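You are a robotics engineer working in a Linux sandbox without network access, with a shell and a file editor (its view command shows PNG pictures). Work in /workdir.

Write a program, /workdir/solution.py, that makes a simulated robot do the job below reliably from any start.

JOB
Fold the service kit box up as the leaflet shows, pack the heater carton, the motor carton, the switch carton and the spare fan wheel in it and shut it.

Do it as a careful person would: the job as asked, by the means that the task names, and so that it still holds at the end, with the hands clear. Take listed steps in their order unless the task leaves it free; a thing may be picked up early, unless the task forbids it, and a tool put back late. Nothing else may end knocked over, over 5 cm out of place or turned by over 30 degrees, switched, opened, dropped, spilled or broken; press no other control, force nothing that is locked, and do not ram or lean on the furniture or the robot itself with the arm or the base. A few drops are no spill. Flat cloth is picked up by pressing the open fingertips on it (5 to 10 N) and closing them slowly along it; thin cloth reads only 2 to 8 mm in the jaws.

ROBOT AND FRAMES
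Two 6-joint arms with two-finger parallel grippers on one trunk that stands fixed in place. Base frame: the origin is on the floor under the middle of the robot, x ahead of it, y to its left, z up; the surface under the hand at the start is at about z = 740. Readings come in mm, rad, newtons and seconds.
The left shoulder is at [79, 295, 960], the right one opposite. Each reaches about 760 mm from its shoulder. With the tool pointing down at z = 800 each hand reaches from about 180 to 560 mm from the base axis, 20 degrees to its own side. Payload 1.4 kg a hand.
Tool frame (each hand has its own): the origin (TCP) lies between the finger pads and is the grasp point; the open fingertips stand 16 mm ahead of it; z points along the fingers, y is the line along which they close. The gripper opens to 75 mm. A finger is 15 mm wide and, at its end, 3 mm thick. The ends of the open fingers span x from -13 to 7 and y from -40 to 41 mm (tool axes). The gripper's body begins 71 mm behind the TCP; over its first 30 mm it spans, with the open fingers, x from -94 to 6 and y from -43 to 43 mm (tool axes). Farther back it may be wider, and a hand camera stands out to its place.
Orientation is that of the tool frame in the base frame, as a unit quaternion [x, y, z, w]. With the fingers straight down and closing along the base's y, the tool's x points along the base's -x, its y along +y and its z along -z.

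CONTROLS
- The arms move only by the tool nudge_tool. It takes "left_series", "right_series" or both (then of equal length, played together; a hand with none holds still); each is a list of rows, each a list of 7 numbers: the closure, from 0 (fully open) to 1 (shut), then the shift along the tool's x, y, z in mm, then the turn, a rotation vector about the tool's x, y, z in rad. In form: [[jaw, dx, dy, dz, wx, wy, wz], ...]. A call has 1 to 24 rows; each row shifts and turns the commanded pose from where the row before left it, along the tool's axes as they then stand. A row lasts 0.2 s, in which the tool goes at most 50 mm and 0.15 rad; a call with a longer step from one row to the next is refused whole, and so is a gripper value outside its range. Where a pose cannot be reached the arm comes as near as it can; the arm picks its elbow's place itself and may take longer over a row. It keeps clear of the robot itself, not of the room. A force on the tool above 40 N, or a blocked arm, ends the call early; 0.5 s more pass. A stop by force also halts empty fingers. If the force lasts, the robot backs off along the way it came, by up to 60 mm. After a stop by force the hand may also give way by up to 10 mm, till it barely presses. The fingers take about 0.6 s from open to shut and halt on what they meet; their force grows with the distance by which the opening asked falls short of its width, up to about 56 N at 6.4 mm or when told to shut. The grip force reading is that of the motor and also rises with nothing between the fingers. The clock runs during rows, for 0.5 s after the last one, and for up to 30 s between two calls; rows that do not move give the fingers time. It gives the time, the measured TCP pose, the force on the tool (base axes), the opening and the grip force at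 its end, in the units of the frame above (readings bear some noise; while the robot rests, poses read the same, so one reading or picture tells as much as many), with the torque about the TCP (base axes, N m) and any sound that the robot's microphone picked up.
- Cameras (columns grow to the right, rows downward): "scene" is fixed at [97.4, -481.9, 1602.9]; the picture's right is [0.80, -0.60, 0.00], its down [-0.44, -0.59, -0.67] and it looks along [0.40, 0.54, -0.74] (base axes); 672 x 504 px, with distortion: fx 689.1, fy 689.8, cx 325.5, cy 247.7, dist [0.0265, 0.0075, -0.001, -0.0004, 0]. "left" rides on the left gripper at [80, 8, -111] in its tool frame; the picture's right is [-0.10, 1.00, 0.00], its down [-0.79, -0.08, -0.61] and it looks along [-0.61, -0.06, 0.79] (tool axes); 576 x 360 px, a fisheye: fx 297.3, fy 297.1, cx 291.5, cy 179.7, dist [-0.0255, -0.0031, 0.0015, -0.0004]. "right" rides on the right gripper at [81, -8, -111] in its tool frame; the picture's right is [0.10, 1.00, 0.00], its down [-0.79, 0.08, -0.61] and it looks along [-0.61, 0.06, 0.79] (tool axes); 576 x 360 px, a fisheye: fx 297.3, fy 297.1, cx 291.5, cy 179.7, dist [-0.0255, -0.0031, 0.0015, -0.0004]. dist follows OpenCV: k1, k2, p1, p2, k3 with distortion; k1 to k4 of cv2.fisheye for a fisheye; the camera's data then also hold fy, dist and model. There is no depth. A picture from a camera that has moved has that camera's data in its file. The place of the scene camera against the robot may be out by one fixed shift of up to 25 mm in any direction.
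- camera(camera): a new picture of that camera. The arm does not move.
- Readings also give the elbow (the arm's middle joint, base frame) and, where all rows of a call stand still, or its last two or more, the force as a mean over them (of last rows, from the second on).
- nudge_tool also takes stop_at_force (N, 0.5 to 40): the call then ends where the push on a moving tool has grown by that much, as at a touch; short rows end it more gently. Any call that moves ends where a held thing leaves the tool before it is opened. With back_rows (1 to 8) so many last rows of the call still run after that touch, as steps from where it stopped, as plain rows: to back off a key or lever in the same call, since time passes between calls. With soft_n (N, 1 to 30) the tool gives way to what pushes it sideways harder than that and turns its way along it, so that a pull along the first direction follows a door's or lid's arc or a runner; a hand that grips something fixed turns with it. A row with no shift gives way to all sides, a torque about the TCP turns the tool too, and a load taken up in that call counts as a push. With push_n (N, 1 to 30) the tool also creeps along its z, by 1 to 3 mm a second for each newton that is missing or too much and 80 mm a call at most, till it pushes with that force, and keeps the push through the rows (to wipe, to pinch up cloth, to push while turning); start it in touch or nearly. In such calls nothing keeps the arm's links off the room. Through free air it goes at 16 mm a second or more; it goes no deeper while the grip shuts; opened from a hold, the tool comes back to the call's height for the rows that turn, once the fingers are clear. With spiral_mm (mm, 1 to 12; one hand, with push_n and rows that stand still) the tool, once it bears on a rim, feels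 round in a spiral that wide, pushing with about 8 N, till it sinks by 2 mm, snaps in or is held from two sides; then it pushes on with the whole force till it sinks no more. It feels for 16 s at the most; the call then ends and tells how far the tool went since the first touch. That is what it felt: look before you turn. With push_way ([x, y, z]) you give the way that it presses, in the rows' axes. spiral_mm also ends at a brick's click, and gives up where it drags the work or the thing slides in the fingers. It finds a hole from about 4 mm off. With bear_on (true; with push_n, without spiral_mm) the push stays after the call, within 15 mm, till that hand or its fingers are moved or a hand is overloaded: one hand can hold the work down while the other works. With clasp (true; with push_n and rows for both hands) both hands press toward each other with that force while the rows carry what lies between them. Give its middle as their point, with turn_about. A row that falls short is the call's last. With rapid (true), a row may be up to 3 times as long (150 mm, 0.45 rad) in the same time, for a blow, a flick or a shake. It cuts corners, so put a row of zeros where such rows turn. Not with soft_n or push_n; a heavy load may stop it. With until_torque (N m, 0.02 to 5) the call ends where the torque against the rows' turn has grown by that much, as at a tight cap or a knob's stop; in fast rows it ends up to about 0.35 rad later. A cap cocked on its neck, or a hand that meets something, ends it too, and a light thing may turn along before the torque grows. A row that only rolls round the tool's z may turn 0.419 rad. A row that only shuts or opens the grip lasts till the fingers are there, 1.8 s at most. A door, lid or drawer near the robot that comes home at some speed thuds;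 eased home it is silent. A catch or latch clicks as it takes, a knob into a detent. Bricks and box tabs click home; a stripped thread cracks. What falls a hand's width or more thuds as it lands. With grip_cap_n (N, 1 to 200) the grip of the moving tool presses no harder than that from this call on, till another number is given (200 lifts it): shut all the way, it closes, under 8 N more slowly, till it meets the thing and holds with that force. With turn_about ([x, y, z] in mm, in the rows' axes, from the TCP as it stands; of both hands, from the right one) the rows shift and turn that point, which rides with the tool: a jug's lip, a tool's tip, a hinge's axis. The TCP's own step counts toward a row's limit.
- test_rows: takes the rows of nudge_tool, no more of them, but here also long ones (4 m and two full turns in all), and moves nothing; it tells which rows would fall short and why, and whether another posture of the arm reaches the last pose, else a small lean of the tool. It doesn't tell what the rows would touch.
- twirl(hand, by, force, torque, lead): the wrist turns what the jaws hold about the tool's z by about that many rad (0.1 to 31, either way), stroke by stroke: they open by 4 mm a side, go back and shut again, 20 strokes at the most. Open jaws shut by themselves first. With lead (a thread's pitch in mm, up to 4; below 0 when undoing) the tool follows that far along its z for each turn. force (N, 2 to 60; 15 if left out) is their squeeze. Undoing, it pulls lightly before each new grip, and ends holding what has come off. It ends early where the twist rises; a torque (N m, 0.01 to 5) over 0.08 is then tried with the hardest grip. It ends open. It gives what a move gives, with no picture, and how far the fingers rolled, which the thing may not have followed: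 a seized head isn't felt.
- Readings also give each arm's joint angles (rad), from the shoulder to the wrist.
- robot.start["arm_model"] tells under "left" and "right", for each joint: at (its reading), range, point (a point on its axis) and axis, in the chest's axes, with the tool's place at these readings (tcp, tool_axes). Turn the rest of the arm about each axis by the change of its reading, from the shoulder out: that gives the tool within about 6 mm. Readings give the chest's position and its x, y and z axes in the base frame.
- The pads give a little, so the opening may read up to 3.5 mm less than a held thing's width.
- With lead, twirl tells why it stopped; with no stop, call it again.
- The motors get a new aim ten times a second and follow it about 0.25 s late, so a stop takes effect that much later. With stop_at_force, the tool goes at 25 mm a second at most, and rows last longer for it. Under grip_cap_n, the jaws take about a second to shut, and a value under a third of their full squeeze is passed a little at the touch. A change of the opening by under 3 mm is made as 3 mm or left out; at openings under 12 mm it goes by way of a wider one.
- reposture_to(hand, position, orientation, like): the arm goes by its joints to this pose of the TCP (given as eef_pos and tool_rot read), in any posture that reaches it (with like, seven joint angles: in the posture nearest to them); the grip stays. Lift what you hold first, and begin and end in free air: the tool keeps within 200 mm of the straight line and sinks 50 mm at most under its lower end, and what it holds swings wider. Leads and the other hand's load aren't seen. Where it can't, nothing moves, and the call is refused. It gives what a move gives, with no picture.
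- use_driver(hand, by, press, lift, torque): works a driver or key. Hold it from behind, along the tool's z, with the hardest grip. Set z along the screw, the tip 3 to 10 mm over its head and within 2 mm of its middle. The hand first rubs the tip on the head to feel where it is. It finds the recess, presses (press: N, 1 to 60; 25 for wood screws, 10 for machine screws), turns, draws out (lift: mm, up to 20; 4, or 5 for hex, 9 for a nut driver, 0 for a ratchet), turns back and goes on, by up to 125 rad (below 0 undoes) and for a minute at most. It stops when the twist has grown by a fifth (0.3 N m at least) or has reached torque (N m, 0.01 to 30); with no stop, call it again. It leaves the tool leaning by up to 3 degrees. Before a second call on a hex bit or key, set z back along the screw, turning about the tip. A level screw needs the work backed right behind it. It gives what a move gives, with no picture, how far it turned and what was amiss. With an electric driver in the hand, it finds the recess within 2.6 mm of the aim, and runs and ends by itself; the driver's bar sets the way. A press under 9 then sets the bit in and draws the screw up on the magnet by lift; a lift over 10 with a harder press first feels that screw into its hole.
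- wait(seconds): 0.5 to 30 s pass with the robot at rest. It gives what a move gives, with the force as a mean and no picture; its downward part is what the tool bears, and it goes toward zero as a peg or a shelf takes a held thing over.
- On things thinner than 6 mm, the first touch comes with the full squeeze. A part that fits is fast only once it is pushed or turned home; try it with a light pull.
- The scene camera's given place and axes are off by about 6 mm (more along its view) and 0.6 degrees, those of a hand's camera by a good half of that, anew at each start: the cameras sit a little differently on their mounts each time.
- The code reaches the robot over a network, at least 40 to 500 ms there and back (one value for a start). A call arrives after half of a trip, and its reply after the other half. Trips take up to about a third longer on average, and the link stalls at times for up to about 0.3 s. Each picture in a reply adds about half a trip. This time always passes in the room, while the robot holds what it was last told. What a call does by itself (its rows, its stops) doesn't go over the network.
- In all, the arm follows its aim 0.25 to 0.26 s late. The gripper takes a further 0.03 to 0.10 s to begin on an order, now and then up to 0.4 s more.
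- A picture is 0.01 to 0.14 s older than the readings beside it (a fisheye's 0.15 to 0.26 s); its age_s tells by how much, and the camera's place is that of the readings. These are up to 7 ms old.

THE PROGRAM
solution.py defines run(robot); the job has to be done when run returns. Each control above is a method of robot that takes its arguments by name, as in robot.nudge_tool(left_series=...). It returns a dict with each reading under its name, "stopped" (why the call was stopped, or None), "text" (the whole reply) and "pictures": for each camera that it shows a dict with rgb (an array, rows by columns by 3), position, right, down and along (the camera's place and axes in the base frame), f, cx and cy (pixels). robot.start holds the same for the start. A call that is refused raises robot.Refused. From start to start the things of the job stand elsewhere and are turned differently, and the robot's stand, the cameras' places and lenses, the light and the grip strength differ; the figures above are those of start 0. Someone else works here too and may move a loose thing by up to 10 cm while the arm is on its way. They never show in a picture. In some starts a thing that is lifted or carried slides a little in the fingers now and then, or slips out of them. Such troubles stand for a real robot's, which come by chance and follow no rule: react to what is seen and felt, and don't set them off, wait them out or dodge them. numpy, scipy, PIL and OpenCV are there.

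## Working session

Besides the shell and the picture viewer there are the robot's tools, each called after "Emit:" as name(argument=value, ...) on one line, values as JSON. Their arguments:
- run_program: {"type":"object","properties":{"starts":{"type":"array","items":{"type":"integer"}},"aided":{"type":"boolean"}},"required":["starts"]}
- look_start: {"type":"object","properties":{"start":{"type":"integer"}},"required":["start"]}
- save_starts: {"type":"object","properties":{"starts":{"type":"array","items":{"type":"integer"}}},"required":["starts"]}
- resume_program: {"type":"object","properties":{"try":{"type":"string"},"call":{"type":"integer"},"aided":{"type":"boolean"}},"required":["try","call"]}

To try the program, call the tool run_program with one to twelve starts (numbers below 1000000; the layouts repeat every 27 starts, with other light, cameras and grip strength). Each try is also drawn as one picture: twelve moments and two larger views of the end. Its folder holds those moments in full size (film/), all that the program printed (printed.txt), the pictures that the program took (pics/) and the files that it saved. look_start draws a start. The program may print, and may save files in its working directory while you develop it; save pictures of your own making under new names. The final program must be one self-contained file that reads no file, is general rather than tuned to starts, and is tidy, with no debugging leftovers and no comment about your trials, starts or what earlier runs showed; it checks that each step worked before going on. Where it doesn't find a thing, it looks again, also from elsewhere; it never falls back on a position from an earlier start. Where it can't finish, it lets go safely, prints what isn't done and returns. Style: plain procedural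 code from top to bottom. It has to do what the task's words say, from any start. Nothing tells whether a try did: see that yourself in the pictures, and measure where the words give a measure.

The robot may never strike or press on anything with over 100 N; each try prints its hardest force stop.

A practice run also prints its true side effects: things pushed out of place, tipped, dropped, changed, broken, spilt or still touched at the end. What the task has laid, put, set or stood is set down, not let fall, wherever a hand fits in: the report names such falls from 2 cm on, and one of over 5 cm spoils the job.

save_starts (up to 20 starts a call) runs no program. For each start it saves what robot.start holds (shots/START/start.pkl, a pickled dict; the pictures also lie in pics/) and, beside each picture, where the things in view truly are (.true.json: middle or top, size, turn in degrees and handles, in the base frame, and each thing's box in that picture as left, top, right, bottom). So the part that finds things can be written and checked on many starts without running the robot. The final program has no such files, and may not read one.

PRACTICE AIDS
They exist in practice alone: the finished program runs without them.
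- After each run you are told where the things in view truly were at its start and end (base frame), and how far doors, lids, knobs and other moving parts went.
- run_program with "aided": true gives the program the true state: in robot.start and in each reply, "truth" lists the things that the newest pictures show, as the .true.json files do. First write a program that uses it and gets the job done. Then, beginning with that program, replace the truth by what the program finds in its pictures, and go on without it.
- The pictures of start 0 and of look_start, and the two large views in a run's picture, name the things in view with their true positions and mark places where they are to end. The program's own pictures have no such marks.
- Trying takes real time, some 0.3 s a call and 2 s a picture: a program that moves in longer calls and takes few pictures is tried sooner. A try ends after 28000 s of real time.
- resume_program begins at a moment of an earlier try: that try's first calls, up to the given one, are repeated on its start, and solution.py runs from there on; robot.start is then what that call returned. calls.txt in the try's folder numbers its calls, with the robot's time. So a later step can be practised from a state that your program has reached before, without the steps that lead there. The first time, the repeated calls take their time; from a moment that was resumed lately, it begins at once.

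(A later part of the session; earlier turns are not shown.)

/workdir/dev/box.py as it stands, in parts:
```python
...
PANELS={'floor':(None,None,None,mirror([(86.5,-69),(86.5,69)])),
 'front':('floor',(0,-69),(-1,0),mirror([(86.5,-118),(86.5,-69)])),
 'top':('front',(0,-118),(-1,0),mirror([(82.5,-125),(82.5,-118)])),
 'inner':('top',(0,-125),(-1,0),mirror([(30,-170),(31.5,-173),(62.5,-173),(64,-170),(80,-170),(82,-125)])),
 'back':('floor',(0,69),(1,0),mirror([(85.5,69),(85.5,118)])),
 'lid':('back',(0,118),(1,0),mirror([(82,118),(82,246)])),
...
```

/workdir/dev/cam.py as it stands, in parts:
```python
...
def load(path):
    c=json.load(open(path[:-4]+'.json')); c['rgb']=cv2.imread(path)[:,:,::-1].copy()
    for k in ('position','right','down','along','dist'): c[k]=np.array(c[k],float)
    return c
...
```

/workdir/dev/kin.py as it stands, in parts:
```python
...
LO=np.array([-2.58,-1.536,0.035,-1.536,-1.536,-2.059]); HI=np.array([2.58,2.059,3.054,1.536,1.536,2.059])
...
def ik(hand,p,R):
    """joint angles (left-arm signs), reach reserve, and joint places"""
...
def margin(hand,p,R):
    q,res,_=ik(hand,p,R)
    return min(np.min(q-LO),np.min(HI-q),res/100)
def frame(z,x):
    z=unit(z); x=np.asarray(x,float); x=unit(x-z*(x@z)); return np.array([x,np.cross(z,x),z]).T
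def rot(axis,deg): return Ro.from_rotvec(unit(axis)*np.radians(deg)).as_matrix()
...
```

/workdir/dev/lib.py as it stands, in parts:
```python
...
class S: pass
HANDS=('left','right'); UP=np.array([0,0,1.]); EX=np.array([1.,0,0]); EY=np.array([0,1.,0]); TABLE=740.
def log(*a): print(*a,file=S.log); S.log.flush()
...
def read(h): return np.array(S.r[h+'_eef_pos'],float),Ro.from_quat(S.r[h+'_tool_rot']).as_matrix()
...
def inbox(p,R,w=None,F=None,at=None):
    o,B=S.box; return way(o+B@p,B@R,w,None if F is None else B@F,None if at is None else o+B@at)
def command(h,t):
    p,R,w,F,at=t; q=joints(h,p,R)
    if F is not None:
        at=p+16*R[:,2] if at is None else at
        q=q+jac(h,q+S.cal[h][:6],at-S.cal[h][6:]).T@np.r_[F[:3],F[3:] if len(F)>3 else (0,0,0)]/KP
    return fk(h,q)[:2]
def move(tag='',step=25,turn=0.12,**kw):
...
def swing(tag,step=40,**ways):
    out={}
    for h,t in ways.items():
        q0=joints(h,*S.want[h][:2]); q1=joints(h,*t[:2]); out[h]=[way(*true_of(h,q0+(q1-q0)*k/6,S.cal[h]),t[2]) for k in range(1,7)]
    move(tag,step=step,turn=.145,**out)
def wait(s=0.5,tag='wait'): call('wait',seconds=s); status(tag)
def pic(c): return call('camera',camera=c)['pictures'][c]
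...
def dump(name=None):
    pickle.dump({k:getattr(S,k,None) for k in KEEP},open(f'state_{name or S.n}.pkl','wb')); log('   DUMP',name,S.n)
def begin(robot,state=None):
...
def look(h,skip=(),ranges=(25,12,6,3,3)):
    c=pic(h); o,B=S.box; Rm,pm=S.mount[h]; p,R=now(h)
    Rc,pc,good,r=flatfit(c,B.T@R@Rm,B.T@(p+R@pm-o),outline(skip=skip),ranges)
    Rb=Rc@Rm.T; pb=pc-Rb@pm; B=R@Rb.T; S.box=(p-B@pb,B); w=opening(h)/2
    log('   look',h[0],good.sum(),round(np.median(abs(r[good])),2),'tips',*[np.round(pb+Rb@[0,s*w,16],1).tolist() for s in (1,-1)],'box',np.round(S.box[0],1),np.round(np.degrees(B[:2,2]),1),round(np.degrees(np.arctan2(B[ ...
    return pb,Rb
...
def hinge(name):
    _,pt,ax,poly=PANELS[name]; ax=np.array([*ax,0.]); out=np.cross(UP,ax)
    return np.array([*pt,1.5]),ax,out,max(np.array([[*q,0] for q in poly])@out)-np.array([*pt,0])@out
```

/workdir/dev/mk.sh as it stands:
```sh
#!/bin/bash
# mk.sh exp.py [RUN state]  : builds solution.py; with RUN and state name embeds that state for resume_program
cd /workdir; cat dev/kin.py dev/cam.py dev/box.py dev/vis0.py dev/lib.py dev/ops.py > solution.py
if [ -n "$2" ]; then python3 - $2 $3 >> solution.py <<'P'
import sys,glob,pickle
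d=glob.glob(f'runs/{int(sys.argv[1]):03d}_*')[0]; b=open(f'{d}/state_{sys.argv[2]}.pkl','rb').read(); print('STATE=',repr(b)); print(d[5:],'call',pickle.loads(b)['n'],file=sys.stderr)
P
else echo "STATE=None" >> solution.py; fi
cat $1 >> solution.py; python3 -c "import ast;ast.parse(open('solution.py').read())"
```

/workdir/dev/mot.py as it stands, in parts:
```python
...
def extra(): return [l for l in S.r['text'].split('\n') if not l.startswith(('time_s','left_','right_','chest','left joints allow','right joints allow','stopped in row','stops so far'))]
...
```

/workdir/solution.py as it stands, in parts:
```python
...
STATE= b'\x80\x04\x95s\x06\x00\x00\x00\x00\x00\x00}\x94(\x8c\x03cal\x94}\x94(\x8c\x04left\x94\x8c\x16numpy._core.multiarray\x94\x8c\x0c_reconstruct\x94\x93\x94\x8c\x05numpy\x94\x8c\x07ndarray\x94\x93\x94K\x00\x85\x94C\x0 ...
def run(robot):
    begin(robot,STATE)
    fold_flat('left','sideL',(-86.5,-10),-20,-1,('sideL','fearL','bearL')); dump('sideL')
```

Emit:
resume_program(try="017_start5", call=31, aided=true)

```text
start 5: the program crashed; ended at 113 s after 25 calls; force stops 0; side effects: none; picture: runs/021_start5/film.png
truly, at the start (base frame, mm): service kit box middle [423.0, 6.0, 741.0], turned 172.0 degrees; heater carton middle [442.0, 275.0, 753.0], turned 2.0 degrees; service kit box inside top [422.0, 4.0, 743.0], turned 172.0 degrees; motor carton middle [692.0, 149.0, 753.0], turned -20.0 degrees; switch carton middle [465.0, -357.0, 751.0], turned -180.0 degrees; spare fan wheel middle [513.0, -282.0, 748.0], turned -163.0 degrees; service kit box right side middle [312.0, 20.0, 741.0], turned to 0.0 degrees (shut 90.0, open 0.0); service kit box right front ear middle [325.0, 114.0, 741.0], turned to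 -0.0 degrees (shut 90.0, open 0.0); service kit box right lid wing middle [299.0, -165.0, 741.0], turned to 0.0 degrees (shut 90.0, open 0.0); service kit box right back ear middle [300.0, -72.0, 741.0], turned to 0.0 degrees (shut 90.0, open 0.0); service kit box lid middle [399.0, -175.0, 741.0], turned to -0.0 degrees (shut 90.0, open 0.0); service kit box back wall middle [410.0, -87.0, 741.0], turned to -0.0 degrees (shut 90.0, open 0.0); service kit box front wall middle [435.0, 99.0, 741.0], turned to -0.0 degrees (shut 90.0, open 0.0); service kit box wall top middle [439.0, 126.0, 741.0], turned to -0.0 degrees (shut 90.0, open 0.0); service kit box lid flap middle [388.0, -258.0, 741.0], turned to 0.0 degrees (shut 90.0, open 0.0); service kit box inner wall middle [442.0, 153.0, 741.0], turned to -0.0 degrees (shut 90.0, open 0.0)
truly, at the end (base frame, mm): service kit box middle [389.0, 37.0, 742.0], turned -180.0 degrees; heater carton middle [442.0, 275.0, 753.0], turned 2.0 degrees; service kit box inside top [389.0, 35.0, 743.0], turned -180.0 degrees; motor carton middle [692.0, 149.0, 753.0], turned -20.0 degrees; switch carton middle [465.0, -357.0, 751.0], turned -180.0 degrees; spare fan wheel middle [513.0, -282.0, 748.0], turned -163.0 degrees; service kit box left side middle [500.0, 38.0, 746.0], turned to 9.8 degrees (shut 90.0, open 0.0); service kit box left front ear middle [499.0, 133.0, 746.0], turned to 0.0 degrees (shut 90.0, open 0.0); service kit box left back ear middle [500.0, -56.0, 746.0], turned to 0.0 degrees (shut 90.0, open 0.0); service kit box front wall middle [389.0, 131.0, 742.0], turned to 0.0 degrees (shut 90.0, open 0.0); service kit box wall top middle [389.0, 159.0, 742.0], turned to -0.0 degrees (shut 90.0,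 open 0.0); service kit box back wall middle [390.0, -57.0, 742.0], turned to -0.0 degrees (shut 90.0, open 0.0); service kit box inner wall middle [388.0, 186.0, 742.0], turned to -0.0 degrees (shut 90.0, open 0.0); service kit box left lid wing middle [491.0, -148.0, 742.0], turned to 0.0 degrees (shut 90.0, open 0.0); service kit box right side middle [278.0, 36.0, 742.0], turned to 0.0 degrees (shut 90.0, open 0.0); service kit box lid middle [390.0, -145.0, 742.0], turned to 0.0 degrees (shut 90.0, open 0.0)
truly, parts that move: service kit box right side turns from 90 (shut) to 0 (open) degrees: 0 at the start, 0 to 0 on the way, 0 at the end; service kit box right front ear turns from 90 (shut) to 0 (open) degrees: -0 at the start, -0 to -0 on the way, 0 at the end; service kit box right lid wing turns from 90 (shut) to 0 (open) degrees: 0 at the start, 0 to 0 on the way, 0 at the end; service kit box right back ear turns from 90 (shut) to 0 (open) degrees: 0 at the start, 0 to 0 on the way, 0 at the end; service kit box lid turns from 90 (shut) to 0 (open) degrees: -0 at the start, -0 to -0 on the way, 0 at the end; service kit box back wall turns from 90 (shut) to 0 (open) degrees: -0 at the start, -0 to -0 on the way, -0 at the end; service kit box front wall turns from 90 (shut) to 0 (open) degrees: -0 at the start, -0 to -0 on the way, 0 at the end; service kit box wall top turns from 90 (shut) to 0 (open) degrees: -0 at the start, -0 to -0 on the way, -0 at the end
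Traceback (most recent call last):
  File "solution.py", line 346, in run
    fold_flat('left','sideL',(-86.5,-10),-20,-1,('sideL','fearL','bearL')); dump('sideL')
    ~~~~~~~~~^^^^^^^^^^^^^^^^^^^^^^^^^^^^^^^^^^^^^^^^^^^^^^^^^^^^^^^^^^^^^
  File "solution.py", line 336, in fold_flat
    move('vice',step=3,grip_cap_n=30,**{h:[P(a,0,a+3,4,wc=0),P(1.5,0,3,0,3,wc=0)]}); pic(h)
    ~~~~^^^^^^^^^^^^^^^^^^^^^^^^^^^^^^^^^^^^^^^^^^^^^^^^^^^^^^^^^^^^^^^^^^^^^^^^^^^
  File "solution.py", line 226, in move
    status(tag); dump(); raise RuntimeError('stopped')
                         ^^^^^^^^^^^^^^^^^^^^^^^^^^^^^
RuntimeError: stopped
```

```bash
cd /workdir; cat runs/021*/log.txt | tail -n +6
```

```text
#37 close l:[-112,-9,1] e[-3,1,0] F[4,-2,20] o48 g11 | 414 39 742 y177 t0 
#38 t4 l:[-113,-9,4] e[-3,1,-1] F[-1,-1,18] o44 g14 | 414 39 741 y177 t0 ls=7
#39 t30 l:[-106,-10,11] e[0,0,-5] F[0,-1,16] o41 g0 | 414 39 742 y177 t0 ls=2
#40 open l:[-104,-10,20] e[-1,0,3] F[-4,3,0] o75 g0 | 413 39 742 y177 t0 ls=5
   look l 142 0.23 tips [-140.3, -9.6, 19.6] [-65.4, -9.3, 19.0] box [414.5  40.4 741.1] [0.8 0.2] 177.2
#42 down l:[-100,-9,0] e[2,1,-2] F[6,-4,20] o75 g0 | 413 39 741 y177 t0 
#43 close l:[-99,-8,1] e[1,1,-2] F[1,-1,18] o69 g9 |  ls=6
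#44 f27 l:[-101,-8,8] e[-3,2,-3] F[3,-4,17] o57 g7 |  ls=25
#45 f49 l:[-101,-8,12] e[-8,2,-7] F[-6,1,12] o45 g5 | 412 39 741 y177 t0 ls=36
#47 open l:[-94,-9,20] e[1,1,3] F[10,-4,0] o75 g0 | 397 38 742 y180 t0 ls=13
   look l 104 0.24 tips [-147.0, -3.1, 19.8] [-72.2, -7.3, 19.3] box [398.7  39.  741.6] [0.9 0. ] -179.8
#49 down l:[-100,-9,0] e[2,1,-2] F[0,-2,19] o75 g0 | 397 38 741 y180 t0 
#50 close l:[-98,-9,0] e[1,1,-2] F[-1,0,20] o68 g9 | 398 38 741 y180 t0 
#51 f27 l:[-104,-9,5] e[-6,1,-3] F[4,-4,18] o52 g8 |  ls=25
#52 f41 l:[-104,-8,9] e[-8,1,-4] F[-2,1,15] o48 g5 |  ls=34
#54 upright l:[-105,-8,5] e[-25,2,2] F[-2,0,9] o43 g9 | 395 38 741 y180 t0 ls=21
#56 vice l:[-111,-7,12] e[-23,3,6] F[-6,2,0] o23 g0 | 391 37 742 y180 t0 ls=12 STOP stopped in row 2 (left hand): the held thing left the tool; the commanded pose is now the measured one
   DUMP None 56
```

```bash
cd /workdir; cat >> dev/ops.py <<'E'
def btip(p,R,w=None,F=None):
    return inbox(np.asarray(p,float)-16*R[:,2],R,w,F)
def hold(h,at,R,P=20):
    S.show=(h,); at=np.array(at,float)
    swing('over',**{h:btip(at+UP*70,R,0)}); move('near',**{h:btip(at+UP*14,R,0)})
    move('hold',step=5,**{h:[btip(at,R,0),btip(at,R,0,-UP*P)]})
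def unhold(h,at,R):
    at=np.array(at,float); move('unhold',step=15,**{h:[btip(at,R,0),btip(at+UP*70,R,0)]})
E
cat > dev/e1.py <<'E'
def run(robot):
    begin(robot,STATE); h='left'; name='sideL'; skip=('sideL','fearL','bearL'); at=np.array([-86.5,-40,1.5])
    c,ax,out,L=hinge(name); R0=rot(out,-20)@frame(-UP,-ax); W=50
    RH=rot(EX,-20)@frame(-UP,[0,-1,0])
    for r in range(0,360,30):
        R=RH@rot(UP,r+1e-9); log(r,round(margin('right',*btip([-30,55,3],R)[:2]),2))
    RH=max((RH@rot(UP,r+1e-9) for r in (90,270)),key=lambda R:margin('right',*btip([-30,55,3],R)[:2]))
    def B(r,phi,lam,Fr=0,Ft=0,dz=0,Fz=0):
        T=rot(ax,phi+1e-9); Q=rot(ax,-lam+1e-9); R=Q@R0; p=at+T@out*r+UP*dz
        return inbox(p-Q@out*W/2-16*R[:,2],R,W,-T@out*Fr+T@UP*Ft+UP*Fz,p)
    S.show=(h,); swing('over',**{h:B(L+8,0,12,dz=60)}); look(h,skip)
    hold('right',[-30,55,3],RH); S.show=HANDS; wait(); S.show=(h,)
    move('near',step=12,**{h:B(L+8,0,10,dz=14)}); look(h,skip); dump('held')
    move('down',step=4,**{h:[B(L+8,0,10,dz=-2),B(L+8,0,10,dz=-2,Fz=-3)]})
    move('in',step=5,**{h:[B(L,0,10,dz=-2,Fz=-3),B(L,0,10,12,dz=-2,Fz=-3)]})
    for f,Fr,Ft in ((6,12,1),(14,12,3),(24,10,4),(34,8,4)):
        move(f'f{f}',step=5,**{h:B(L,f,10,Fr,Ft,-1.5)})
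    move('back',step=8,**{h:[B(L+3,30,10),B(L+12,20,15),B(L+8,0,25,dz=2)]})
    move('under',step=5,**{h:[B(L-6,0,25,dz=1),B(L-6,3,25,4,dz=1)]})
    for f,Fr,Ft in ((20,4,3),(40,3,4),(60,1,4),(80,0,4),(95,0,4),(105,0,4),(112,0,4)):
        move(f'f{f}',step=8,**{h:B(L-10,f,25,Fr,Ft)})
    pic(h); move('back',step=8,**{h:B(L-10,70,25)}); wait(1); wait(8)
    move('up',**{h:B(L-10,70,10,dz=70)}); unhold('right',[-30,55,3],RH); pic(h); dump('sideL')
E
dev/mk.sh dev/e1.py 17 flat
```

```text
017_start5 call 31
```

Emit:
resume_program(try="017_start5", call=31, aided=true)

```text
start 5: the program crashed; ended at 93 s after 17 calls; force stops 0; side effects: svc box is still touched; svc box front is still touched; picture: runs/022_start5/film.png
truly, at the start (base frame, mm): service kit box middle [423.0, 6.0, 741.0], turned 172.0 degrees; heater carton middle [442.0, 275.0, 753.0], turned 2.0 degrees; service kit box inside top [422.0, 4.0, 743.0], turned 172.0 degrees; motor carton middle [692.0, 149.0, 753.0], turned -20.0 degrees; switch carton middle [465.0, -357.0, 751.0], turned -180.0 degrees; spare fan wheel middle [513.0, -282.0, 748.0], turned -163.0 degrees; service kit box right side middle [312.0, 20.0, 741.0], turned to 0.0 degrees (shut 90.0, open 0.0); service kit box right front ear middle [325.0, 114.0, 741.0], turned to -0.0 degrees (shut 90.0, open 0.0); service kit box right lid wing middle [299.0, -165.0, 741.0], turned to 0.0 degrees (shut 90.0, open 0.0); service kit box right back ear middle [300.0, -72.0, 741.0], turned to 0.0 degrees (shut 90.0, open 0.0); service kit box lid middle [399.0, -175.0, 741.0], turned to -0.0 degrees (shut 90.0, open 0.0); service kit box back wall middle [410.0, -87.0, 741.0], turned to -0.0 degrees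 (shut 90.0, open 0.0); service kit box front wall middle [435.0, 99.0, 741.0], turned to -0.0 degrees (shut 90.0, open 0.0); service kit box wall top middle [439.0, 126.0, 741.0], turned to -0.0 degrees (shut 90.0, open 0.0); service kit box lid flap middle [388.0, -258.0, 741.0], turned to 0.0 degrees (shut 90.0, open 0.0); service kit box inner wall middle [442.0, 153.0, 741.0], turned to -0.0 degrees (shut 90.0, open 0.0)
truly, at the end (base frame, mm): service kit box middle [411.0, 39.0, 741.0], turned 177.0 degrees; heater carton middle [442.0, 275.0, 753.0], turned 2.0 degrees; service kit box inside top [411.0, 37.0, 743.0], turned 177.0 degrees; motor carton middle [692.0, 149.0, 753.0], turned -20.0 degrees; switch carton middle [465.0, -357.0, 751.0], turned -180.0 degrees; spare fan wheel middle [513.0, -282.0, 748.0], turned -163.0 degrees; service kit box back wall middle [406.0, -55.0, 741.0], turned to 0.0 degrees (shut 90.0, open 0.0); service kit box front wall middle [415.0, 133.0, 742.0], turned to 0.0 degrees (shut 90.0, open 0.0); service kit box wall top middle [416.0, 161.0, 742.0], turned to -0.0 degrees (shut 90.0, open 0.0); service kit box left front ear middle [526.0, 129.0, 742.0], turned to 0.0 degrees (shut 90.0, open 0.0); service kit box inner wall middle [417.0, 188.0, 742.0], turned to -0.0 degrees (shut 90.0, open 0.0); service kit box left back ear middle [517.0, -59.0, 742.0], turned to 0.0 degrees (shut 90.0, open 0.0); service kit box left side middle [522.0, 34.0, 741.0], turned to 0.0 degrees (shut 90.0, open 0.0); service kit box lid middle [402.0, -143.0, 742.0], turned to -0.0 degrees (shut 90.0, open 0.0); service kit box right back ear middle [296.0, -49.0, 742.0], turned to 0.0 degrees (shut 90.0, open 0.0); service kit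 box left lid wing middle [503.0, -150.0, 742.0], turned to 0.0 degrees (shut 90.0, open 0.0)
truly, parts that move: service kit box right side turns from 90 (shut) to 0 (open) degrees: 0 at the start, 0 to 0 on the way, 0 at the end; service kit box right front ear turns from 90 (shut) to 0 (open) degrees: -0 at the start, -0 to -0 on the way, 0 at the end; service kit box right lid wing turns from 90 (shut) to 0 (open) degrees: 0 at the start, 0 to 0 on the way, 0 at the end; service kit box right back ear turns from 90 (shut) to 0 (open) degrees: 0 at the start, 0 to 0 on the way, 0 at the end; service kit box lid turns from 90 (shut) to 0 (open) degrees: -0 at the start, -0 to -0 on the way, -0 at the end; service kit box back wall turns from 90 (shut) to 0 (open) degrees: -0 at the start, -0 to -0 on the way, 0 at the end; service kit box front wall turns from 90 (shut) to 0 (open) degrees: -0 at the start, -0 to -0 on the way, 0 at the end; service kit box wall top turns from 90 (shut) to 0 (open) degrees: -0 at the start, -0 to -0 on the way, -0 at the end
Traceback (most recent call last):
  File "solution.py", line 372, in run
    move(f'f{f}',step=8,**{h:B(L-10,f,25,Fr,Ft)})
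    ~~~~^^^^^^^^^^^^^^^^^^^^^^^^^^^^^^^^^^^^^^^^^
  File "solution.py", line 226, in move
    status(tag); dump(); raise RuntimeError('stopped')
                         ^^^^^^^^^^^^^^^^^^^^^^^^^^^^^
RuntimeError: stopped
```

```bash
cd /workdir; cat runs/022*/log.txt
```

```text
0 -0.03
30 -0.59
60 -0.99
90 -0.42
120 0.14
150 0.67
180 0.87
210 0.72
240 0.66
270 0.72
300 0.87
330 0.51
   MARGIN over left -0.06 [ 0.38  1.38  0.25  1.59 -0.42 -1.26]
#32 over l:[-88,-51,64] e[1,-1,3] F[7,-2,1] o50 g0 | 411 39 742 y177 t0 
   look l 168 0.24 tips [-114.6, -51.5, 56.3] [-65.7, -51.2, 65.8] box [410.4  40.2 741.4] [1.1 0.2] 177.5
#34 over r:[-30,57,74] e[0,2,1] F[3,2,0] o0 g42 |  
#35 near r:[-32,55,21] e[-2,0,4] F[1,2,1] o0 g42 |  
#36 hold r:[-28,60,-1] e[2,5,-4] F[1,0,20] o0 g42 | 411 39 741 y177 t0 
#37 wait l:[-91,-51,61] e[0,0,3] F[2,0,0] o50 g0 r:[-28,60,-1] e[2,5,-4] F[1,0,19] o0 g42 |  
   MARGIN near left -0.0 [ 0.38  1.37  0.31  1.54 -0.42 -1.26]
#38 near l:[-102,-46,21] e[17,-6,1] F[6,-3,1] o50 g0 |  
   look l 117 0.24 tips [-124.0, -47.6, 15.9] [-75.0, -47.3, 24.9] box [412.8  38.6 741.1] [0.6 0.2] 177.4
   DUMP held 39
   MARGIN down left 0.0 [ 0.38  1.52  0.24  1.47 -0.41 -1.25]
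#40 down l:[-103,-47,8] e[15,-7,4] F[1,0,5] o50 g0 |  
   MARGIN in left -0.22 [ 0.42  1.56  0.24  1.76 -0.48 -1.2 ]
#41 in l:[-55,-46,12] e[54,-6,8] F[-6,1,6] o50 g2 |  
   MARGIN f6 left -0.23 [ 0.42  1.52  0.26  1.77 -0.49 -1.2 ]
#42 f6 l:[-24,-50,17] e[82,-10,7] F[0,-1,1] o50 g0 |  
   MARGIN f14 left -0.26 [ 0.42  1.5   0.26  1.79 -0.49 -1.2 ]
#43 f14 l:[-13,-52,18] e[92,-11,1] F[6,-2,1] o50 g0 |  
   MARGIN f24 left -0.25 [ 0.42  1.5   0.26  1.79 -0.49 -1.2 ]
#44 f24 l:[-21,-49,24] e[82,-8,-1] F[11,-4,1] o50 g0 |  
   MARGIN f34 left -0.23 [ 0.42  1.49  0.24  1.77 -0.48 -1.2 ]
#45 f34 l:[-31,-46,27] e[67,-6,-5] F[10,-4,1] o50 g0 |  
   MARGIN back left -0.18 [ 0.41  1.47  0.24  1.72 -0.46 -1.21]
#46 back l:[-53,-65,14] e[68,-25,1] F[-9,2,0] o50 g0 |  
   MARGIN under left -0.27 [ 0.37  1.53  0.24  1.8  -0.51 -1.28]
#47 under l:[-21,-63,18] e[85,-23,2] F[-7,2,1] o50 g0 |  
   MARGIN f20 left -0.3 [ 0.38  1.5   0.24  1.84 -0.52 -1.28]
#48 f20 l:[-21,-63,18] e[78,-23,-8] F[-3,1,2] o50 g0 |  
      >> left hand out of reach, approached as far as the arm can: row 1 (row 1: joint 4 at its end (1 is at the shoulder); short by 6.0 mm and 0.017 rad)
   DUMP None 48
```

```bash
cd /workdir; cat > dev/e1.py <<'E'
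def run(robot):
    begin(robot,STATE); h='left'; name='sideR'; skip=('sideR','fearR','bearR'); at=np.array([86.5,-40,1.5])
    c,ax,out,L=hinge(name); R0=rot(EX,10)@frame(-UP,[0,1,0]); W=50
    RH=rot(EX,-20)@frame(-UP,[0,-1,0]); RH=max((RH@rot(UP,r+1e-9) for r in (0,180,90,270)),key=lambda R:margin('right',*btip([20,55,3],R)[:2]))
    def B(r,phi,lam,Fr=0,Ft=0,dz=0,Fz=0):
        T=rot(ax,phi+1e-9); Q=rot(ax,-lam+1e-9); R=Q@R0; p=at+T@out*r+UP*dz
        return inbox(p-Q@out*W/2-16*R[:,2],R,W,-T@out*Fr+T@UP*Ft+UP*Fz,p)
    log(margin(h,*B(L,0,5)[:2]),margin(h,*B(L,0,25)[:2]),np.round(S.box[1]@R0,2))
    S.show=(h,); swing('over',**{h:B(L+8,0,12,dz=60)}); look(h,skip)
    hold('right',[20,55,3],RH); S.show=HANDS; wait(); S.show=(h,)
    move('near',step=12,**{h:B(L+8,0,6,dz=14)}); look(h,skip); dump('held')
    move('down',step=4,**{h:[B(L+8,0,6,dz=-2),B(L+8,0,6,dz=-2,Fz=-3)]})
    move('in',step=5,**{h:[B(L,0,6,dz=-2,Fz=-3),B(L,0,6,12,dz=-2,Fz=-3)]})
    for f,Fr,Ft in ((6,12,1),(14,12,3),(24,10,4),(34,8,4)):
        move(f'f{f}',step=5,**{h:B(L,f,6,Fr,Ft,-1.5)})
    move('back',step=8,**{h:[B(L+3,30,6),B(L+12,20,15),B(L+8,0,25,dz=2)]})
    move('under',step=5,**{h:[B(L-6,0,25,dz=1),B(L-6,3,25,4,dz=1)]})
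    for f,Fr,Ft in ((20,4,3),(40,3,4),(60,1,4),(80,0,4),(95,0,4),(105,0,4),(112,0,4)):
        move(f'f{f}',step=8,**{h:B(L-10,f,25,Fr,Ft)})
    pic(h); move('back',step=8,**{h:B(L-10,70,25)}); wait(1); wait(8)
    move('up',**{h:B(L-10,70,10,dz=70)}); unhold('right',[20,55,3],RH); pic(h); dump('sideR')
E
dev/mk.sh dev/e1.py 17 flat
```

```text
017_start5 call 31
```

Emit:
resume_program(try="017_start5", call=31, aided=true)

```text
start 5: the program ran to its end; ended at 116 s after 30 calls; force stops 0; side effects: none; picture: runs/023_start5/film.png
truly, at the start (base frame, mm): service kit box middle [423.0, 6.0, 741.0], turned 172.0 degrees; heater carton middle [442.0, 275.0, 753.0], turned 2.0 degrees; service kit box inside top [422.0, 4.0, 743.0], turned 172.0 degrees; motor carton middle [692.0, 149.0, 753.0], turned -20.0 degrees; switch carton middle [465.0, -357.0, 751.0], turned -180.0 degrees; spare fan wheel middle [513.0, -282.0, 748.0], turned -163.0 degrees; service kit box right side middle [312.0, 20.0, 741.0], turned to 0.0 degrees (shut 90.0, open 0.0); service kit box right front ear middle [325.0, 114.0, 741.0], turned to -0.0 degrees (shut 90.0, open 0.0); service kit box right lid wing middle [299.0, -165.0, 741.0], turned to 0.0 degrees (shut 90.0, open 0.0); service kit box right back ear middle [300.0, -72.0, 741.0], turned to 0.0 degrees (shut 90.0, open 0.0); service kit box lid middle [399.0, -175.0, 741.0], turned to -0.0 degrees (shut 90.0, open 0.0); service kit box back wall middle [410.0, -87.0, 741.0], turned to -0.0 degrees (shut 90.0, open 0.0); service kit box front wall middle [435.0, 99.0, 741.0], turned to -0.0 degrees (shut 90.0, open 0.0); service kit box wall top middle [439.0, 126.0, 741.0], turned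 to -0.0 degrees (shut 90.0, open 0.0); service kit box lid flap middle [388.0, -258.0, 741.0], turned to 0.0 degrees (shut 90.0, open 0.0); service kit box inner wall middle [442.0, 153.0, 741.0], turned to -0.0 degrees (shut 90.0, open 0.0)
truly, at the end (base frame, mm): service kit box middle [425.0, 34.0, 742.0], turned 171.0 degrees; heater carton middle [442.0, 275.0, 753.0], turned 2.0 degrees; service kit box inside top [424.0, 32.0, 743.0], turned 171.0 degrees; motor carton middle [692.0, 149.0, 753.0], turned -20.0 degrees; switch carton middle [465.0, -357.0, 751.0], turned -180.0 degrees; spare fan wheel middle [513.0, -282.0, 748.0], turned -163.0 degrees; service kit box back wall middle [410.0, -58.0, 742.0], turned to 0.0 degrees (shut 90.0, open 0.0); service kit box right back ear middle [300.0, -40.0, 742.0], turned to 0.0 degrees (shut 90.0, open 0.0); service kit box right side middle [315.0, 52.0, 742.0], turned to 0.0 degrees (shut 90.0, open 0.0); service kit box right front ear middle [330.0, 146.0, 742.0], turned to 0.0 degrees (shut 90.0, open 0.0); service kit box lid middle [396.0, -146.0, 742.0], turned to -0.0 degrees (shut 90.0, open 0.0); service kit box right lid wing middle [296.0, -133.0, 742.0], turned to 0.0 degrees (shut 90.0, open 0.0); service kit box left back ear middle [519.0, -76.0, 742.0], turned to 0.1 degrees (shut 90.0, open 0.0); service kit box front wall middle [440.0, 127.0, 742.0], turned to 0.0 degrees (shut 90.0, open 0.0); service kit box left side middle [534.0, 16.0, 742.0], turned to 0.0 degrees (shut 90.0, open 0.0); service kit box wall top middle [444.0, 154.0, 742.0], turned to -0.0 degrees (shut 90.0, open 0.0)
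truly, parts that move: service kit box right side turns from 90 (shut) to 0 (open) degrees: 0 at the start, 0 to 0 on the way, 0 at the end; service kit box right front ear turns from 90 (shut) to 0 (open) degrees: -0 at the start, -0 to -0 on the way, 0 at the end; service kit box right lid wing turns from 90 (shut) to 0 (open) degrees: 0 at the start, 0 to 0 on the way, 0 at the end; service kit box right back ear turns from 90 (shut) to 0 (open) degrees: 0 at the start, 0 to 0 on the way, 0 at the end; service kit box lid turns from 90 (shut) to 0 (open) degrees: -0 at the start, -0 to -0 on the way, -0 at the end; service kit box back wall turns from 90 (shut) to 0 (open) degrees: -0 at the start, -0 to -0 on the way, 0 at the end; service kit box front wall turns from 90 (shut) to 0 (open) degrees: -0 at the start, -0 to -0 on the way, 0 at the end; service kit box wall top turns from 90 (shut) to 0 (open) degrees: -0 at the start, -0 to -0 on the way, -0 at the end
```

```bash
cd /workdir; cat runs/023*/log.txt
```

```text
-0.002297974549716031 -0.06713131803298644 [[-0.04 -1.   -0.02]
 [-0.98  0.04 -0.17]
 [ 0.17  0.01 -0.99]]
   MARGIN over left 0.01 [ 0.58  0.1   2.47  0.3  -0.07  2.05]
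#32 over l:[117,-42,65] e[-1,-2,-1] F[-1,-1,-1] o50 g0 | 411 39 742 y177 t0 
   look l 109 0.23 tips [137.6, -38.9, 63.7] [88.9, -39.2, 73.8] box [408.9  44.  734.3] [ 0.3 -0.7] 177.0
#34 over r:[21,56,76] e[1,1,3] F[5,5,0] o0 g47 |  
#35 near r:[19,55,21] e[-1,-1,4] F[-1,0,1] o0 g46 |  
#36 hold r:[21,56,9] e[1,1,6] F[2,2,22] o0 g46 | 411 39 741 y177 t0 
#37 wait l:[114,-39,69] e[-1,-1,-1] F[0,-1,-1] o50 g0 r:[20,57,9] e[1,2,6] F[1,1,22] o0 g46 |  
   MARGIN near left 0.01 [ 0.58  0.15  2.48  0.28 -0.08  2.05]
#38 near l:[119,-42,18] e[1,-1,0] F[2,-1,2] o50 g0 |  
   look l 47 0.23 tips [143.7, -40.7, 18.2] [94.2, -41.1, 23.6] box [408.8  44.1 730.9] [ 0.3 -1.3] 176.6
   DUMP held 39
#40 down l:[119,-41,8] e[1,-1,6] F[2,-2,11] o50 g0 |  
   MARGIN in left 0.01 [ 0.51  0.41  2.38 -0.13  0.02  2.05]
#41 in l:[103,-43,9] e[-7,-3,7] F[13,-4,10] o50 g5 |  
   MARGIN f6 left 0.01 [ 0.51  0.38  2.37 -0.12 -0.    2.05]
#42 f6 l:[50,-32,28] e[-57,8,19] F[0,0,-3] o50 g0 | 425 34 741 y171 t0 
   MARGIN f14 left 0.01 [ 0.5   0.35  2.36 -0.09 -0.    2.05]
#43 f14 l:[7,-24,62] e[-96,15,46] F[0,0,-1] o50 g0 |  
   MARGIN f24 left 0.01 [ 0.5   0.35  2.35 -0.07 -0.01  2.05]
#44 f24 l:[17,-29,60] e[-84,10,37] F[0,0,-1] o50 g0 |  
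#45 f34 l:[29,-33,57] e[-69,7,26] F[-3,4,-2] o50 g0 |  
   MARGIN back left -0.02 [ 0.68  0.31  2.75 -0.36  0.09  2.08]
#46 back l:[118,-41,17] e[-3,-2,3] F[2,-2,5] o50 g0 |  
   MARGIN under left -0.01 [ 0.66  0.32  2.74 -0.36  0.09  2.06]
#47 under l:[115,-43,16] e[8,-3,1] F[11,-5,17] o50 g1 |  
   MARGIN f20 left 0.0 [ 0.63  0.3   2.68 -0.4   0.12  2.06]
#48 f20 l:[62,-30,51] e[-36,9,25] F[0,1,-2] o50 g0 |  
   MARGIN f40 left 0.01 [ 0.61  0.24  2.64 -0.34  0.11  2.04]
#49 f40 l:[54,-32,63] e[-37,7,25] F[1,-1,-1] o50 g0 |  
#50 f60 l:[51,-34,67] e[-30,6,21] F[2,-2,-2] o50 g0 |  
#51 f80 l:[38,-35,74] e[-31,5,23] F[2,0,2] o50 g0 |  
#52 f95 l:[32,-38,70] e[-27,2,18] F[2,0,1] o50 g0 |  
#53 f105 l:[28,-41,64] e[-24,-1,14] F[1,0,1] o50 g0 |  
#54 f112 l:[27,-42,60] e[-21,-2,12] F[3,-1,1] o50 g0 |  
#56 back l:[76,-42,47] e[-1,-2,-1] F[-1,0,-2] o50 g0 |  
#57 wait l:[76,-41,47] e[-1,-1,-1] F[-1,-1,-1] o50 g0 |  
#58 wait l:[77,-41,48] e[0,-1,-1] F[-1,0,0] o50 g0 |  
#59 up l:[77,-42,110] e[2,-2,-2] F[5,0,-1] o50 g0 |  
#60 unhold l:[76,-42,110] e[1,-1,-2] F[1,0,-1] o50 g0 | 425 34 742 y171 t0 
   DUMP sideR 61
```

```bash
cd /workdir; python3 -m black --version 2>&1 | head -1; python3 -c "import autopep8" 2>&1 | tail -1; python3 -c "import numba" 2>&1 | tail -1; python3 -V
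cat > dev/geo.py <<'E'
from scipy.spatial import cKDTree
def poses(ang):
    T={'floor':(np.eye(3),np.zeros(3))}
    for n,(par,pt,ax,_) in PANELS.items():
        if par:
            R=rot([*ax,0],ang.get(n,0)); c=np.array([*pt,1.5]); T[n]=(T[par][0]@R,T[par][1]+T[par][0]@(c-R@c))
    return T
def hand_shape():
    P=[]
    for s in (1,-1):
        for z,t,x0 in [(16,3,-7),(8,4.5,-13),(0,6,-18),(-10,7.5,-25),(-20,12,-31),(-30,16,-38),(-40,20,-46),(-50,24,-56),(-64,24,-70)]:
            for x in np.linspace(x0,5,max(2,int((5-x0)/14)+1)): P+=[(x,0,z,s),(x,s*t*(1 if x>-10 else .7),z,s)]
    P+=[(x,y,z,0) for x in np.linspace(-94,6,6) for y in np.linspace(-52,52,6) for z in (-71,-101)]
    P+=[(-44+36*np.cos(a),36*np.sin(a),z,0) for z in (-120,-145,-170,-195) for a in np.arange(0,6.28,.63)]
    P+=[(x,0,-125,0) for x in (10,30,50)]+[(88+20*i,26*j,-121+20*k,0) for i in(-1,0,1) for j in(-1,0,1) for k in(-1,0,1)]
    return np.array(P,float)
HAND=hand_shape()
def hand_points(t):
    p,R,w=t[:3]; return p+(HAND[:,:3]+np.outer(HAND[:,3],[0,w/2,0]))@R.T
def arm_points(h,t):
    J=ik(h,*t[:2])[2]; ring=np.r_[np.eye(3),-np.eye(3)]*38
    return np.vstack([hand_points(t)]+[a+(b-a)*k+ring for a,b,n in ((J[1],J[2],8),(J[2],J[3],3)) for k in np.linspace(0,1,n)])
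def polydist(q,poly):
    a=np.array(poly,float); b=np.roll(a,-1,0); d=b-a
    t=np.clip(((q[:,None]-a)*d).sum(2)/(d*d).sum(1),0,1); e=np.linalg.norm(q[:,None]-a-t[...,None]*d,axis=2).min(1)
    cr=((a[:,1]>q[:,None,1])!=(b[:,1]>q[:,None,1]))&(q[:,None,0]<a[:,0]+(q[:,None,1]-a[:,1])*d[:,0]/np.where(d[:,1]==0,1,d[:,1]))
    return np.where(cr.sum(1)%2==1,0,e)
def card_gap(P,ang,skip=()):
    o,B=S.box; P=(P-o)@B; gap=99
    for n,(Rn,tn) in poses(ang).items():
        q=(P-tn)@Rn; q=q[abs(q[:,2])<30]
        if n not in skip and len(q): gap=min(gap,np.hypot(polydist(q[:,:2],PANELS[n][3]),q[:,2]-1.5).min()-1.5)
    return gap
def reach(h,t):
    m=9
    for p,R in [t[:2]]+([command(h,t)] if t[3] is not None else []):
        q,res,J=ik(h,p,R); m=min(m,np.min(q-LO),np.min(HI-q),res/100,(min(J[2][0],J[3][0])-165)/200)
    return min(m,(hand_points(t)[HAND[:,2]<-45,2].min()-TABLE)/100)
def choose(options,extra=None,top=12):
    """options: (hand, ways, penalty, data)"""
    sc=[min(.3,min(reach(h,t) for t in ways))-pen for h,ways,pen,_ in options]; best=(-9,None)
    for i in np.argsort(sc)[::-1]:
        if sc[i]<=best[0]: break
        s=min(sc[i],extra(*options[i][:2])-options[i][2]) if extra else sc[i]
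        if s>best[0]: best=(s,options[i])
    return best[0],best[1][0],best[1][3]
E
cat > dev/off.py <<'E'
import pickle,glob
for f in ('kin','cam','box','vis0','lib','geo','ops'): exec(open(f'/workdir/dev/{f}.py').read())
S.cal={h:np.zeros(9) for h in HANDS}; S.ang={}
def setbox(x,y,yaw): S.box=(np.array([x,y,TABLE]),rot(UP,yaw))
def things(k):
    t=json.load(open(f'/workdir/shots/{k}/pics/000_scene.true.json')); return {x['name']:x for x in t.get('things',t)}
E
sed -i 's#dev/lib.py dev/ops.py#dev/lib.py dev/geo.py dev/ops.py#' dev/mk.sh
cat > dev/ops.py <<'E'
TRUE={'sideR':'right side','sideL':'left side','flap':'lid flap','wingR':'right lid wing','wingL':'left lid wing','fearR':'right front ear','fearL':'left front ear','bearR':'right back ear','bearL':'left back ear','front':'front wall','top':'wall top','inner':'inner wall','back':'back wall','lid':'lid'}
def tang(n): return S.truth[TRUE[n]]['now']
def btip(p,R,w=None,F=None): return inbox(np.asarray(p,float)-16*R[:,2],R,w,F)
def scoop_pose(name,at,R0,a,tilt,w,P,dz=0,wc=None):
    c,ax,out,L=hinge(name); A=np.array([*at,3.+dz+6*abs(R0[2,0])])-out*a; T=rot(ax,tilt); R=T@R0
    return inbox(A+T@out*w/2-16*R[:,2],R,w if wc is None else wc,-UP*P,A)
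def push_pose(name,at,R0,r,phi,lam,w,Fr=0,Ft=0,dz=0):
    c,ax,out,L=hinge(name); T=rot(ax,phi); Q=rot(ax,-lam); R=Q@R0; p=np.array([*at,1.5+dz])+T@(out*r-UP*1.5)
    return inbox(p-Q@out*w/2-16*R[:,2],R,w,-T@out*Fr+T@UP*Ft,p)
def upright(name,lean,flip):
    c,ax,out,L=hinge(name); return rot(out,lean)@frame(-UP,flip*ax)
def plan_scoop(name,spots,hands=HANDS):
    L=hinge(name)[3]
    return choose([(h,[scoop_pose(name,at,upright(name,l,f),4,t,L+10,P,dz) for t,P,dz in ((-4,0,60),(-4,20,0),(28,18,0))],abs(l)/400,(at,l,f)) for h in hands for at in spots for l in range(-35,36,7) for f in (1,-1)])
def plan_push(name,spots,hands=HANDS):
    L=hinge(name)[3]
    return choose([(h,[push_pose(name,at,upright(name,l,f),*x) for x in ((L+8,0,lam,40,0,0,60),(L,0,lam,40,8),(L-10,112,0,40,0,5))],abs(l)/400+(25-lam)/200,(at,l,f,lam)) for h in hands for at in spots for l in range(-42,43,7) for f in (1,-1) for lam in (0,12,25)])
E
cat > dev/p6.py <<'E'
exec(open('/workdir/dev/off.py').read())
def rep(tag):
    row=[]
    for n,s in (('sideR',1),('sideL',-1)):
        sp=[(s*86.5,y) for y in (-45,45)]
        a=plan_scoop(n,sp); b=plan_push(n,sp); row.append(f'{n} sc {a[0]:5.2f} {a[1][0]} {a[2][0][1]} {a[2][1:]} pu {b[0]:5.2f} {b[1][0]} {b[2][0][1]} {b[2][1:]}'.ljust(68))
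    print(tag,*row)
for k in range(27):
    b=things(k)['service kit box']; setbox(*b['centre'][:2],b['yaw']); rep(f"{k:2d} {b['centre'][0]:.0f} {b['centre'][1]:4.0f} {b['yaw']:4.0f}")
for x in (370,400,430):
  for y,yaw in ((55,180),(55,200),(20,200)): setbox(x,y,yaw); rep(f'   {x} {y:4d} {yaw:4d}')
E
time python3 dev/p6.py
```

```text
python3.13: No module named black
ModuleNotFoundError: No module named 'autopep8'
ModuleNotFoundError: No module named 'numba'
Python 3.13.15
 0 467  147  162 sideR sc  0.28 l 45 (7, -1) pu  0.30 l -45 (0, 1, 25)                sideL sc -0.22 r 45 (35, 1) pu -0.09 r 45 (42, 1, 0)                
 1 511   88  179 sideR sc  0.25 l -45 (21, -1) pu  0.30 l -45 (0, 1, 25)              sideL sc -0.53 l -45 (-35, 1) pu -0.62 l 45 (-42, 1, 0)             
 2 456  -67 -170 sideR sc  0.28 r 45 (-7, 1) pu  0.30 r 45 (0, -1, 25)                sideL sc -0.06 l -45 (-35, -1) pu -0.08 l -45 (-42, -1, 0)          
 3 475  -21 -168 sideR sc  0.27 l -45 (14, 1) pu  0.30 r 45 (0, -1, 25)               sideL sc -0.03 l -45 (-35, -1) pu -0.08 l -45 (-42, -1, 0)          
 4 454  202 -157 sideR sc  0.30 l -45 (0, 1) pu  0.30 l 45 (0, 1, 25)                 sideL sc  0.27 l -45 (-14, -1) pu  0.16 l -45 (-7, -1, 0)           
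 5 423    6  172 sideR sc  0.28 r 45 (0, -1) pu  0.28 r 45 (7, -1, 25)                sideL sc  0.22 r 45 (28, 1) pu  0.10 r 45 (28, 1, 0)                
 6 533  -31  151 sideR sc  0.27 r 45 (-14, -1) pu  0.28 r 45 (-7, -1, 25)             sideL sc  0.10 r 45 (35, 1) pu  0.02 r 45 (35, 1, 0)                
 7 468  103 -165 sideR sc  0.30 l -45 (0, 1) pu  0.30 l -45 (0, 1, 25)                sideL sc  0.21 l -45 (-35, -1) pu  0.10 l -45 (-28, -1, 0)          
 8 424  187   26 sideR sc  0.30 l 45 (0, -1) pu  0.18 l 45 (-21, -1, 12)              sideL sc  0.30 l -45 (0, 1) pu  0.30 l 45 (0, 1, 25)                
 9 484  -34 -152 sideR sc  0.27 l -45 (14, 1) pu  0.30 r 45 (0, 1, 25)                sideL sc  0.21 l -45 (-35, -1) pu  0.09 l -45 (-28, -1, 0)          
10 454  -14  -33 sideR sc  0.27 r -45 (14, 1) pu  0.19 r -45 (35, 1, 25)              sideL sc  0.30 r -45 (0, -1) pu  0.30 l 45 (0, -1, 25)              
11 476   96 -149 sideR sc  0.30 l -45 (0, 1) pu  0.30 l -45 (0, 1, 25)                sideL sc  0.25 l -45 (-21, -1) pu  0.15 l -45 (-28, -1, 12)         
12 515  -73   38 sideR sc  0.21 l 45 (-35, -1) pu  0.09 l 45 (-35, -1, 0)             sideL sc  0.25 l 45 (21, 1) pu  0.30 r -45 (0, 1, 25)               
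13 434  150  177 sideR sc  0.30 l -45 (0, -1) pu  0.27 l 45 (-7, 1, 25)               sideL sc  0.17 l 45 (-28, 1) pu  0.10 l 45 (-28, 1, 0)              
14 480   86 -173 sideR sc  0.28 l -45 (7, 1) pu  0.30 l -45 (0, 1, 25)                sideL sc  0.07 l -45 (-28, 1) pu -0.01 l -45 (-28, 1, 0)            
15 455  -31  157 sideR sc  0.30 r 45 (0, -1) pu  0.30 r 45 (0, -1, 25)                sideL sc  0.25 r 45 (21, 1) pu  0.15 r 45 (35, 1, 12)               
16 496   13   10 sideR sc -0.00 l 45 (-28, 1) pu -0.17 l 45 (-28, 1, 0)               sideL sc  0.27 l 45 (14, 1) pu  0.30 l 45 (0, 1, 25)                
17 402  181    8 sideR sc  0.30 l 45 (0, -1) pu  0.17 l 45 (0, -1, 0)                 sideL sc  0.30 l -45 (0, 1) pu  0.27 l -45 (-14, 1, 25)             
18 337  145  139 sideR sc  0.30 l -45 (0, -1) pu  0.28 l -45 (7, -1, 25)              sideL sc  0.30 l -45 (0, -1) pu  0.27 r 45 (14, 1, 25)              
19 365  -55 -177 sideR sc  0.30 r 45 (0, -1) pu  0.17 r 45 (0, -1, 0)                 sideL sc  0.28 r 45 (7, 1) pu  0.17 r 45 (0, 1, 0)                  
20 490   21   -8 sideR sc -0.04 r -45 (35, -1) pu -0.20 r -45 (28, -1, 0)             sideL sc  0.25 r -45 (-14, -1) pu  0.30 l 45 (0, 1, 25)             
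21 422  133 -158 sideR sc  0.30 l -45 (0, 1) pu  0.30 l 45 (0, 1, 25)                 sideL sc  0.30 l -45 (0, -1) pu  0.18 l -45 (-21, -1, 12)           
22 442 -182  -14 sideR sc  0.27 r -45 (14, -1) pu  0.15 r -45 (7, 1, 0)               sideL sc  0.30 r 45 (0, -1) pu  0.30 r 45 (0, -1, 25)               
23 440   39  -20 sideR sc  0.23 r -45 (28, 1) pu  0.12 r -45 (35, 1, 12)              sideL sc  0.28 r -45 (-7, -1) pu  0.30 r -45 (0, -1, 25)            
24 506  156 -177 sideR sc  0.28 l -45 (7, -1) pu  0.30 l 45 (0, 1, 25)                sideL sc -0.35 l 45 (-35, 1) pu -0.44 l 45 (-42, 1, 0)              
25 519   36  114 sideR sc  0.25 l 45 (-21, -1) pu  0.30 l 45 (0, -1, 25)              sideL sc  0.25 r 45 (21, 1) pu  0.25 r 45 (21, 1, 25)               
26 411  146 -173 sideR sc  0.30 l -45 (0, 1) pu  0.28 l 45 (-7, 1, 25)                sideL sc  0.28 l -45 (-7, -1) pu  0.17 l -45 (0, -1, 0)             
   370   55  180 sideR sc  0.30 r 45 (0, -1) pu  0.17 r 45 (0, -1, 0)                 sideL sc  0.28 l -45 (-7, -1) pu  0.17 l -45 (0, -1, 0)             
   370   55  200 sideR sc  0.30 l -45 (0, 1) pu  0.26 l 45 (-7, 1, 25)                sideL sc  0.30 l -45 (0, -1) pu  0.23 l -45 (-28, -1, 25)           
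   370   20  200 sideR sc  0.30 l -45 (0, 1) pu  0.23 l 45 (0, 1, 12)                 sideL sc  0.30 l -45 (0, -1) pu  0.23 l -45 (-28, -1, 25)           
   400   55  180 sideR sc  0.30 l -45 (0, 1) pu  0.23 r 45 (0, -1, 12)                sideL sc  0.25 l -45 (-21, -1) pu  0.13 l -45 (-14, -1, 0)          
   400   55  200 sideR sc  0.30 l -45 (0, 1) pu  0.30 l 45 (0, 1, 25)                 sideL sc  0.28 l -45 (-7, -1) pu  0.19 l -45 (-35, -1, 25)          
   400   20  200 sideR sc  0.30 l -45 (0, 1) pu  0.30 l 45 (0, 1, 25)                 sideL sc  0.28 l -45 (-7, -1) pu  0.19 l -45 (-35, -1, 25)          
   430   55  180 sideR sc  0.30 l -45 (0, 1) pu  0.28 r 45 (0, -1, 25)                sideL sc  0.23 l -45 (-21, 1) pu  0.09 l -45 (-28, 1, 0)            
   430   55  200 sideR sc  0.30 l -45 (0, 1) pu  0.30 r 45 (0, -1, 25)                sideL sc  0.27 l -45 (-14, -1) pu  0.16 l -45 (-28, -1, 12)         
   430   20  200 sideR sc  0.30 l -45 (0, 1) pu  0.30 l -45 (0, 1, 25)                sideL sc  0.25 l -45 (-21, -1) pu  0.15 l -45 (-35, -1, 12)         
real	0m48.790s
user	0m48.774s
sys	0m0.091s
```

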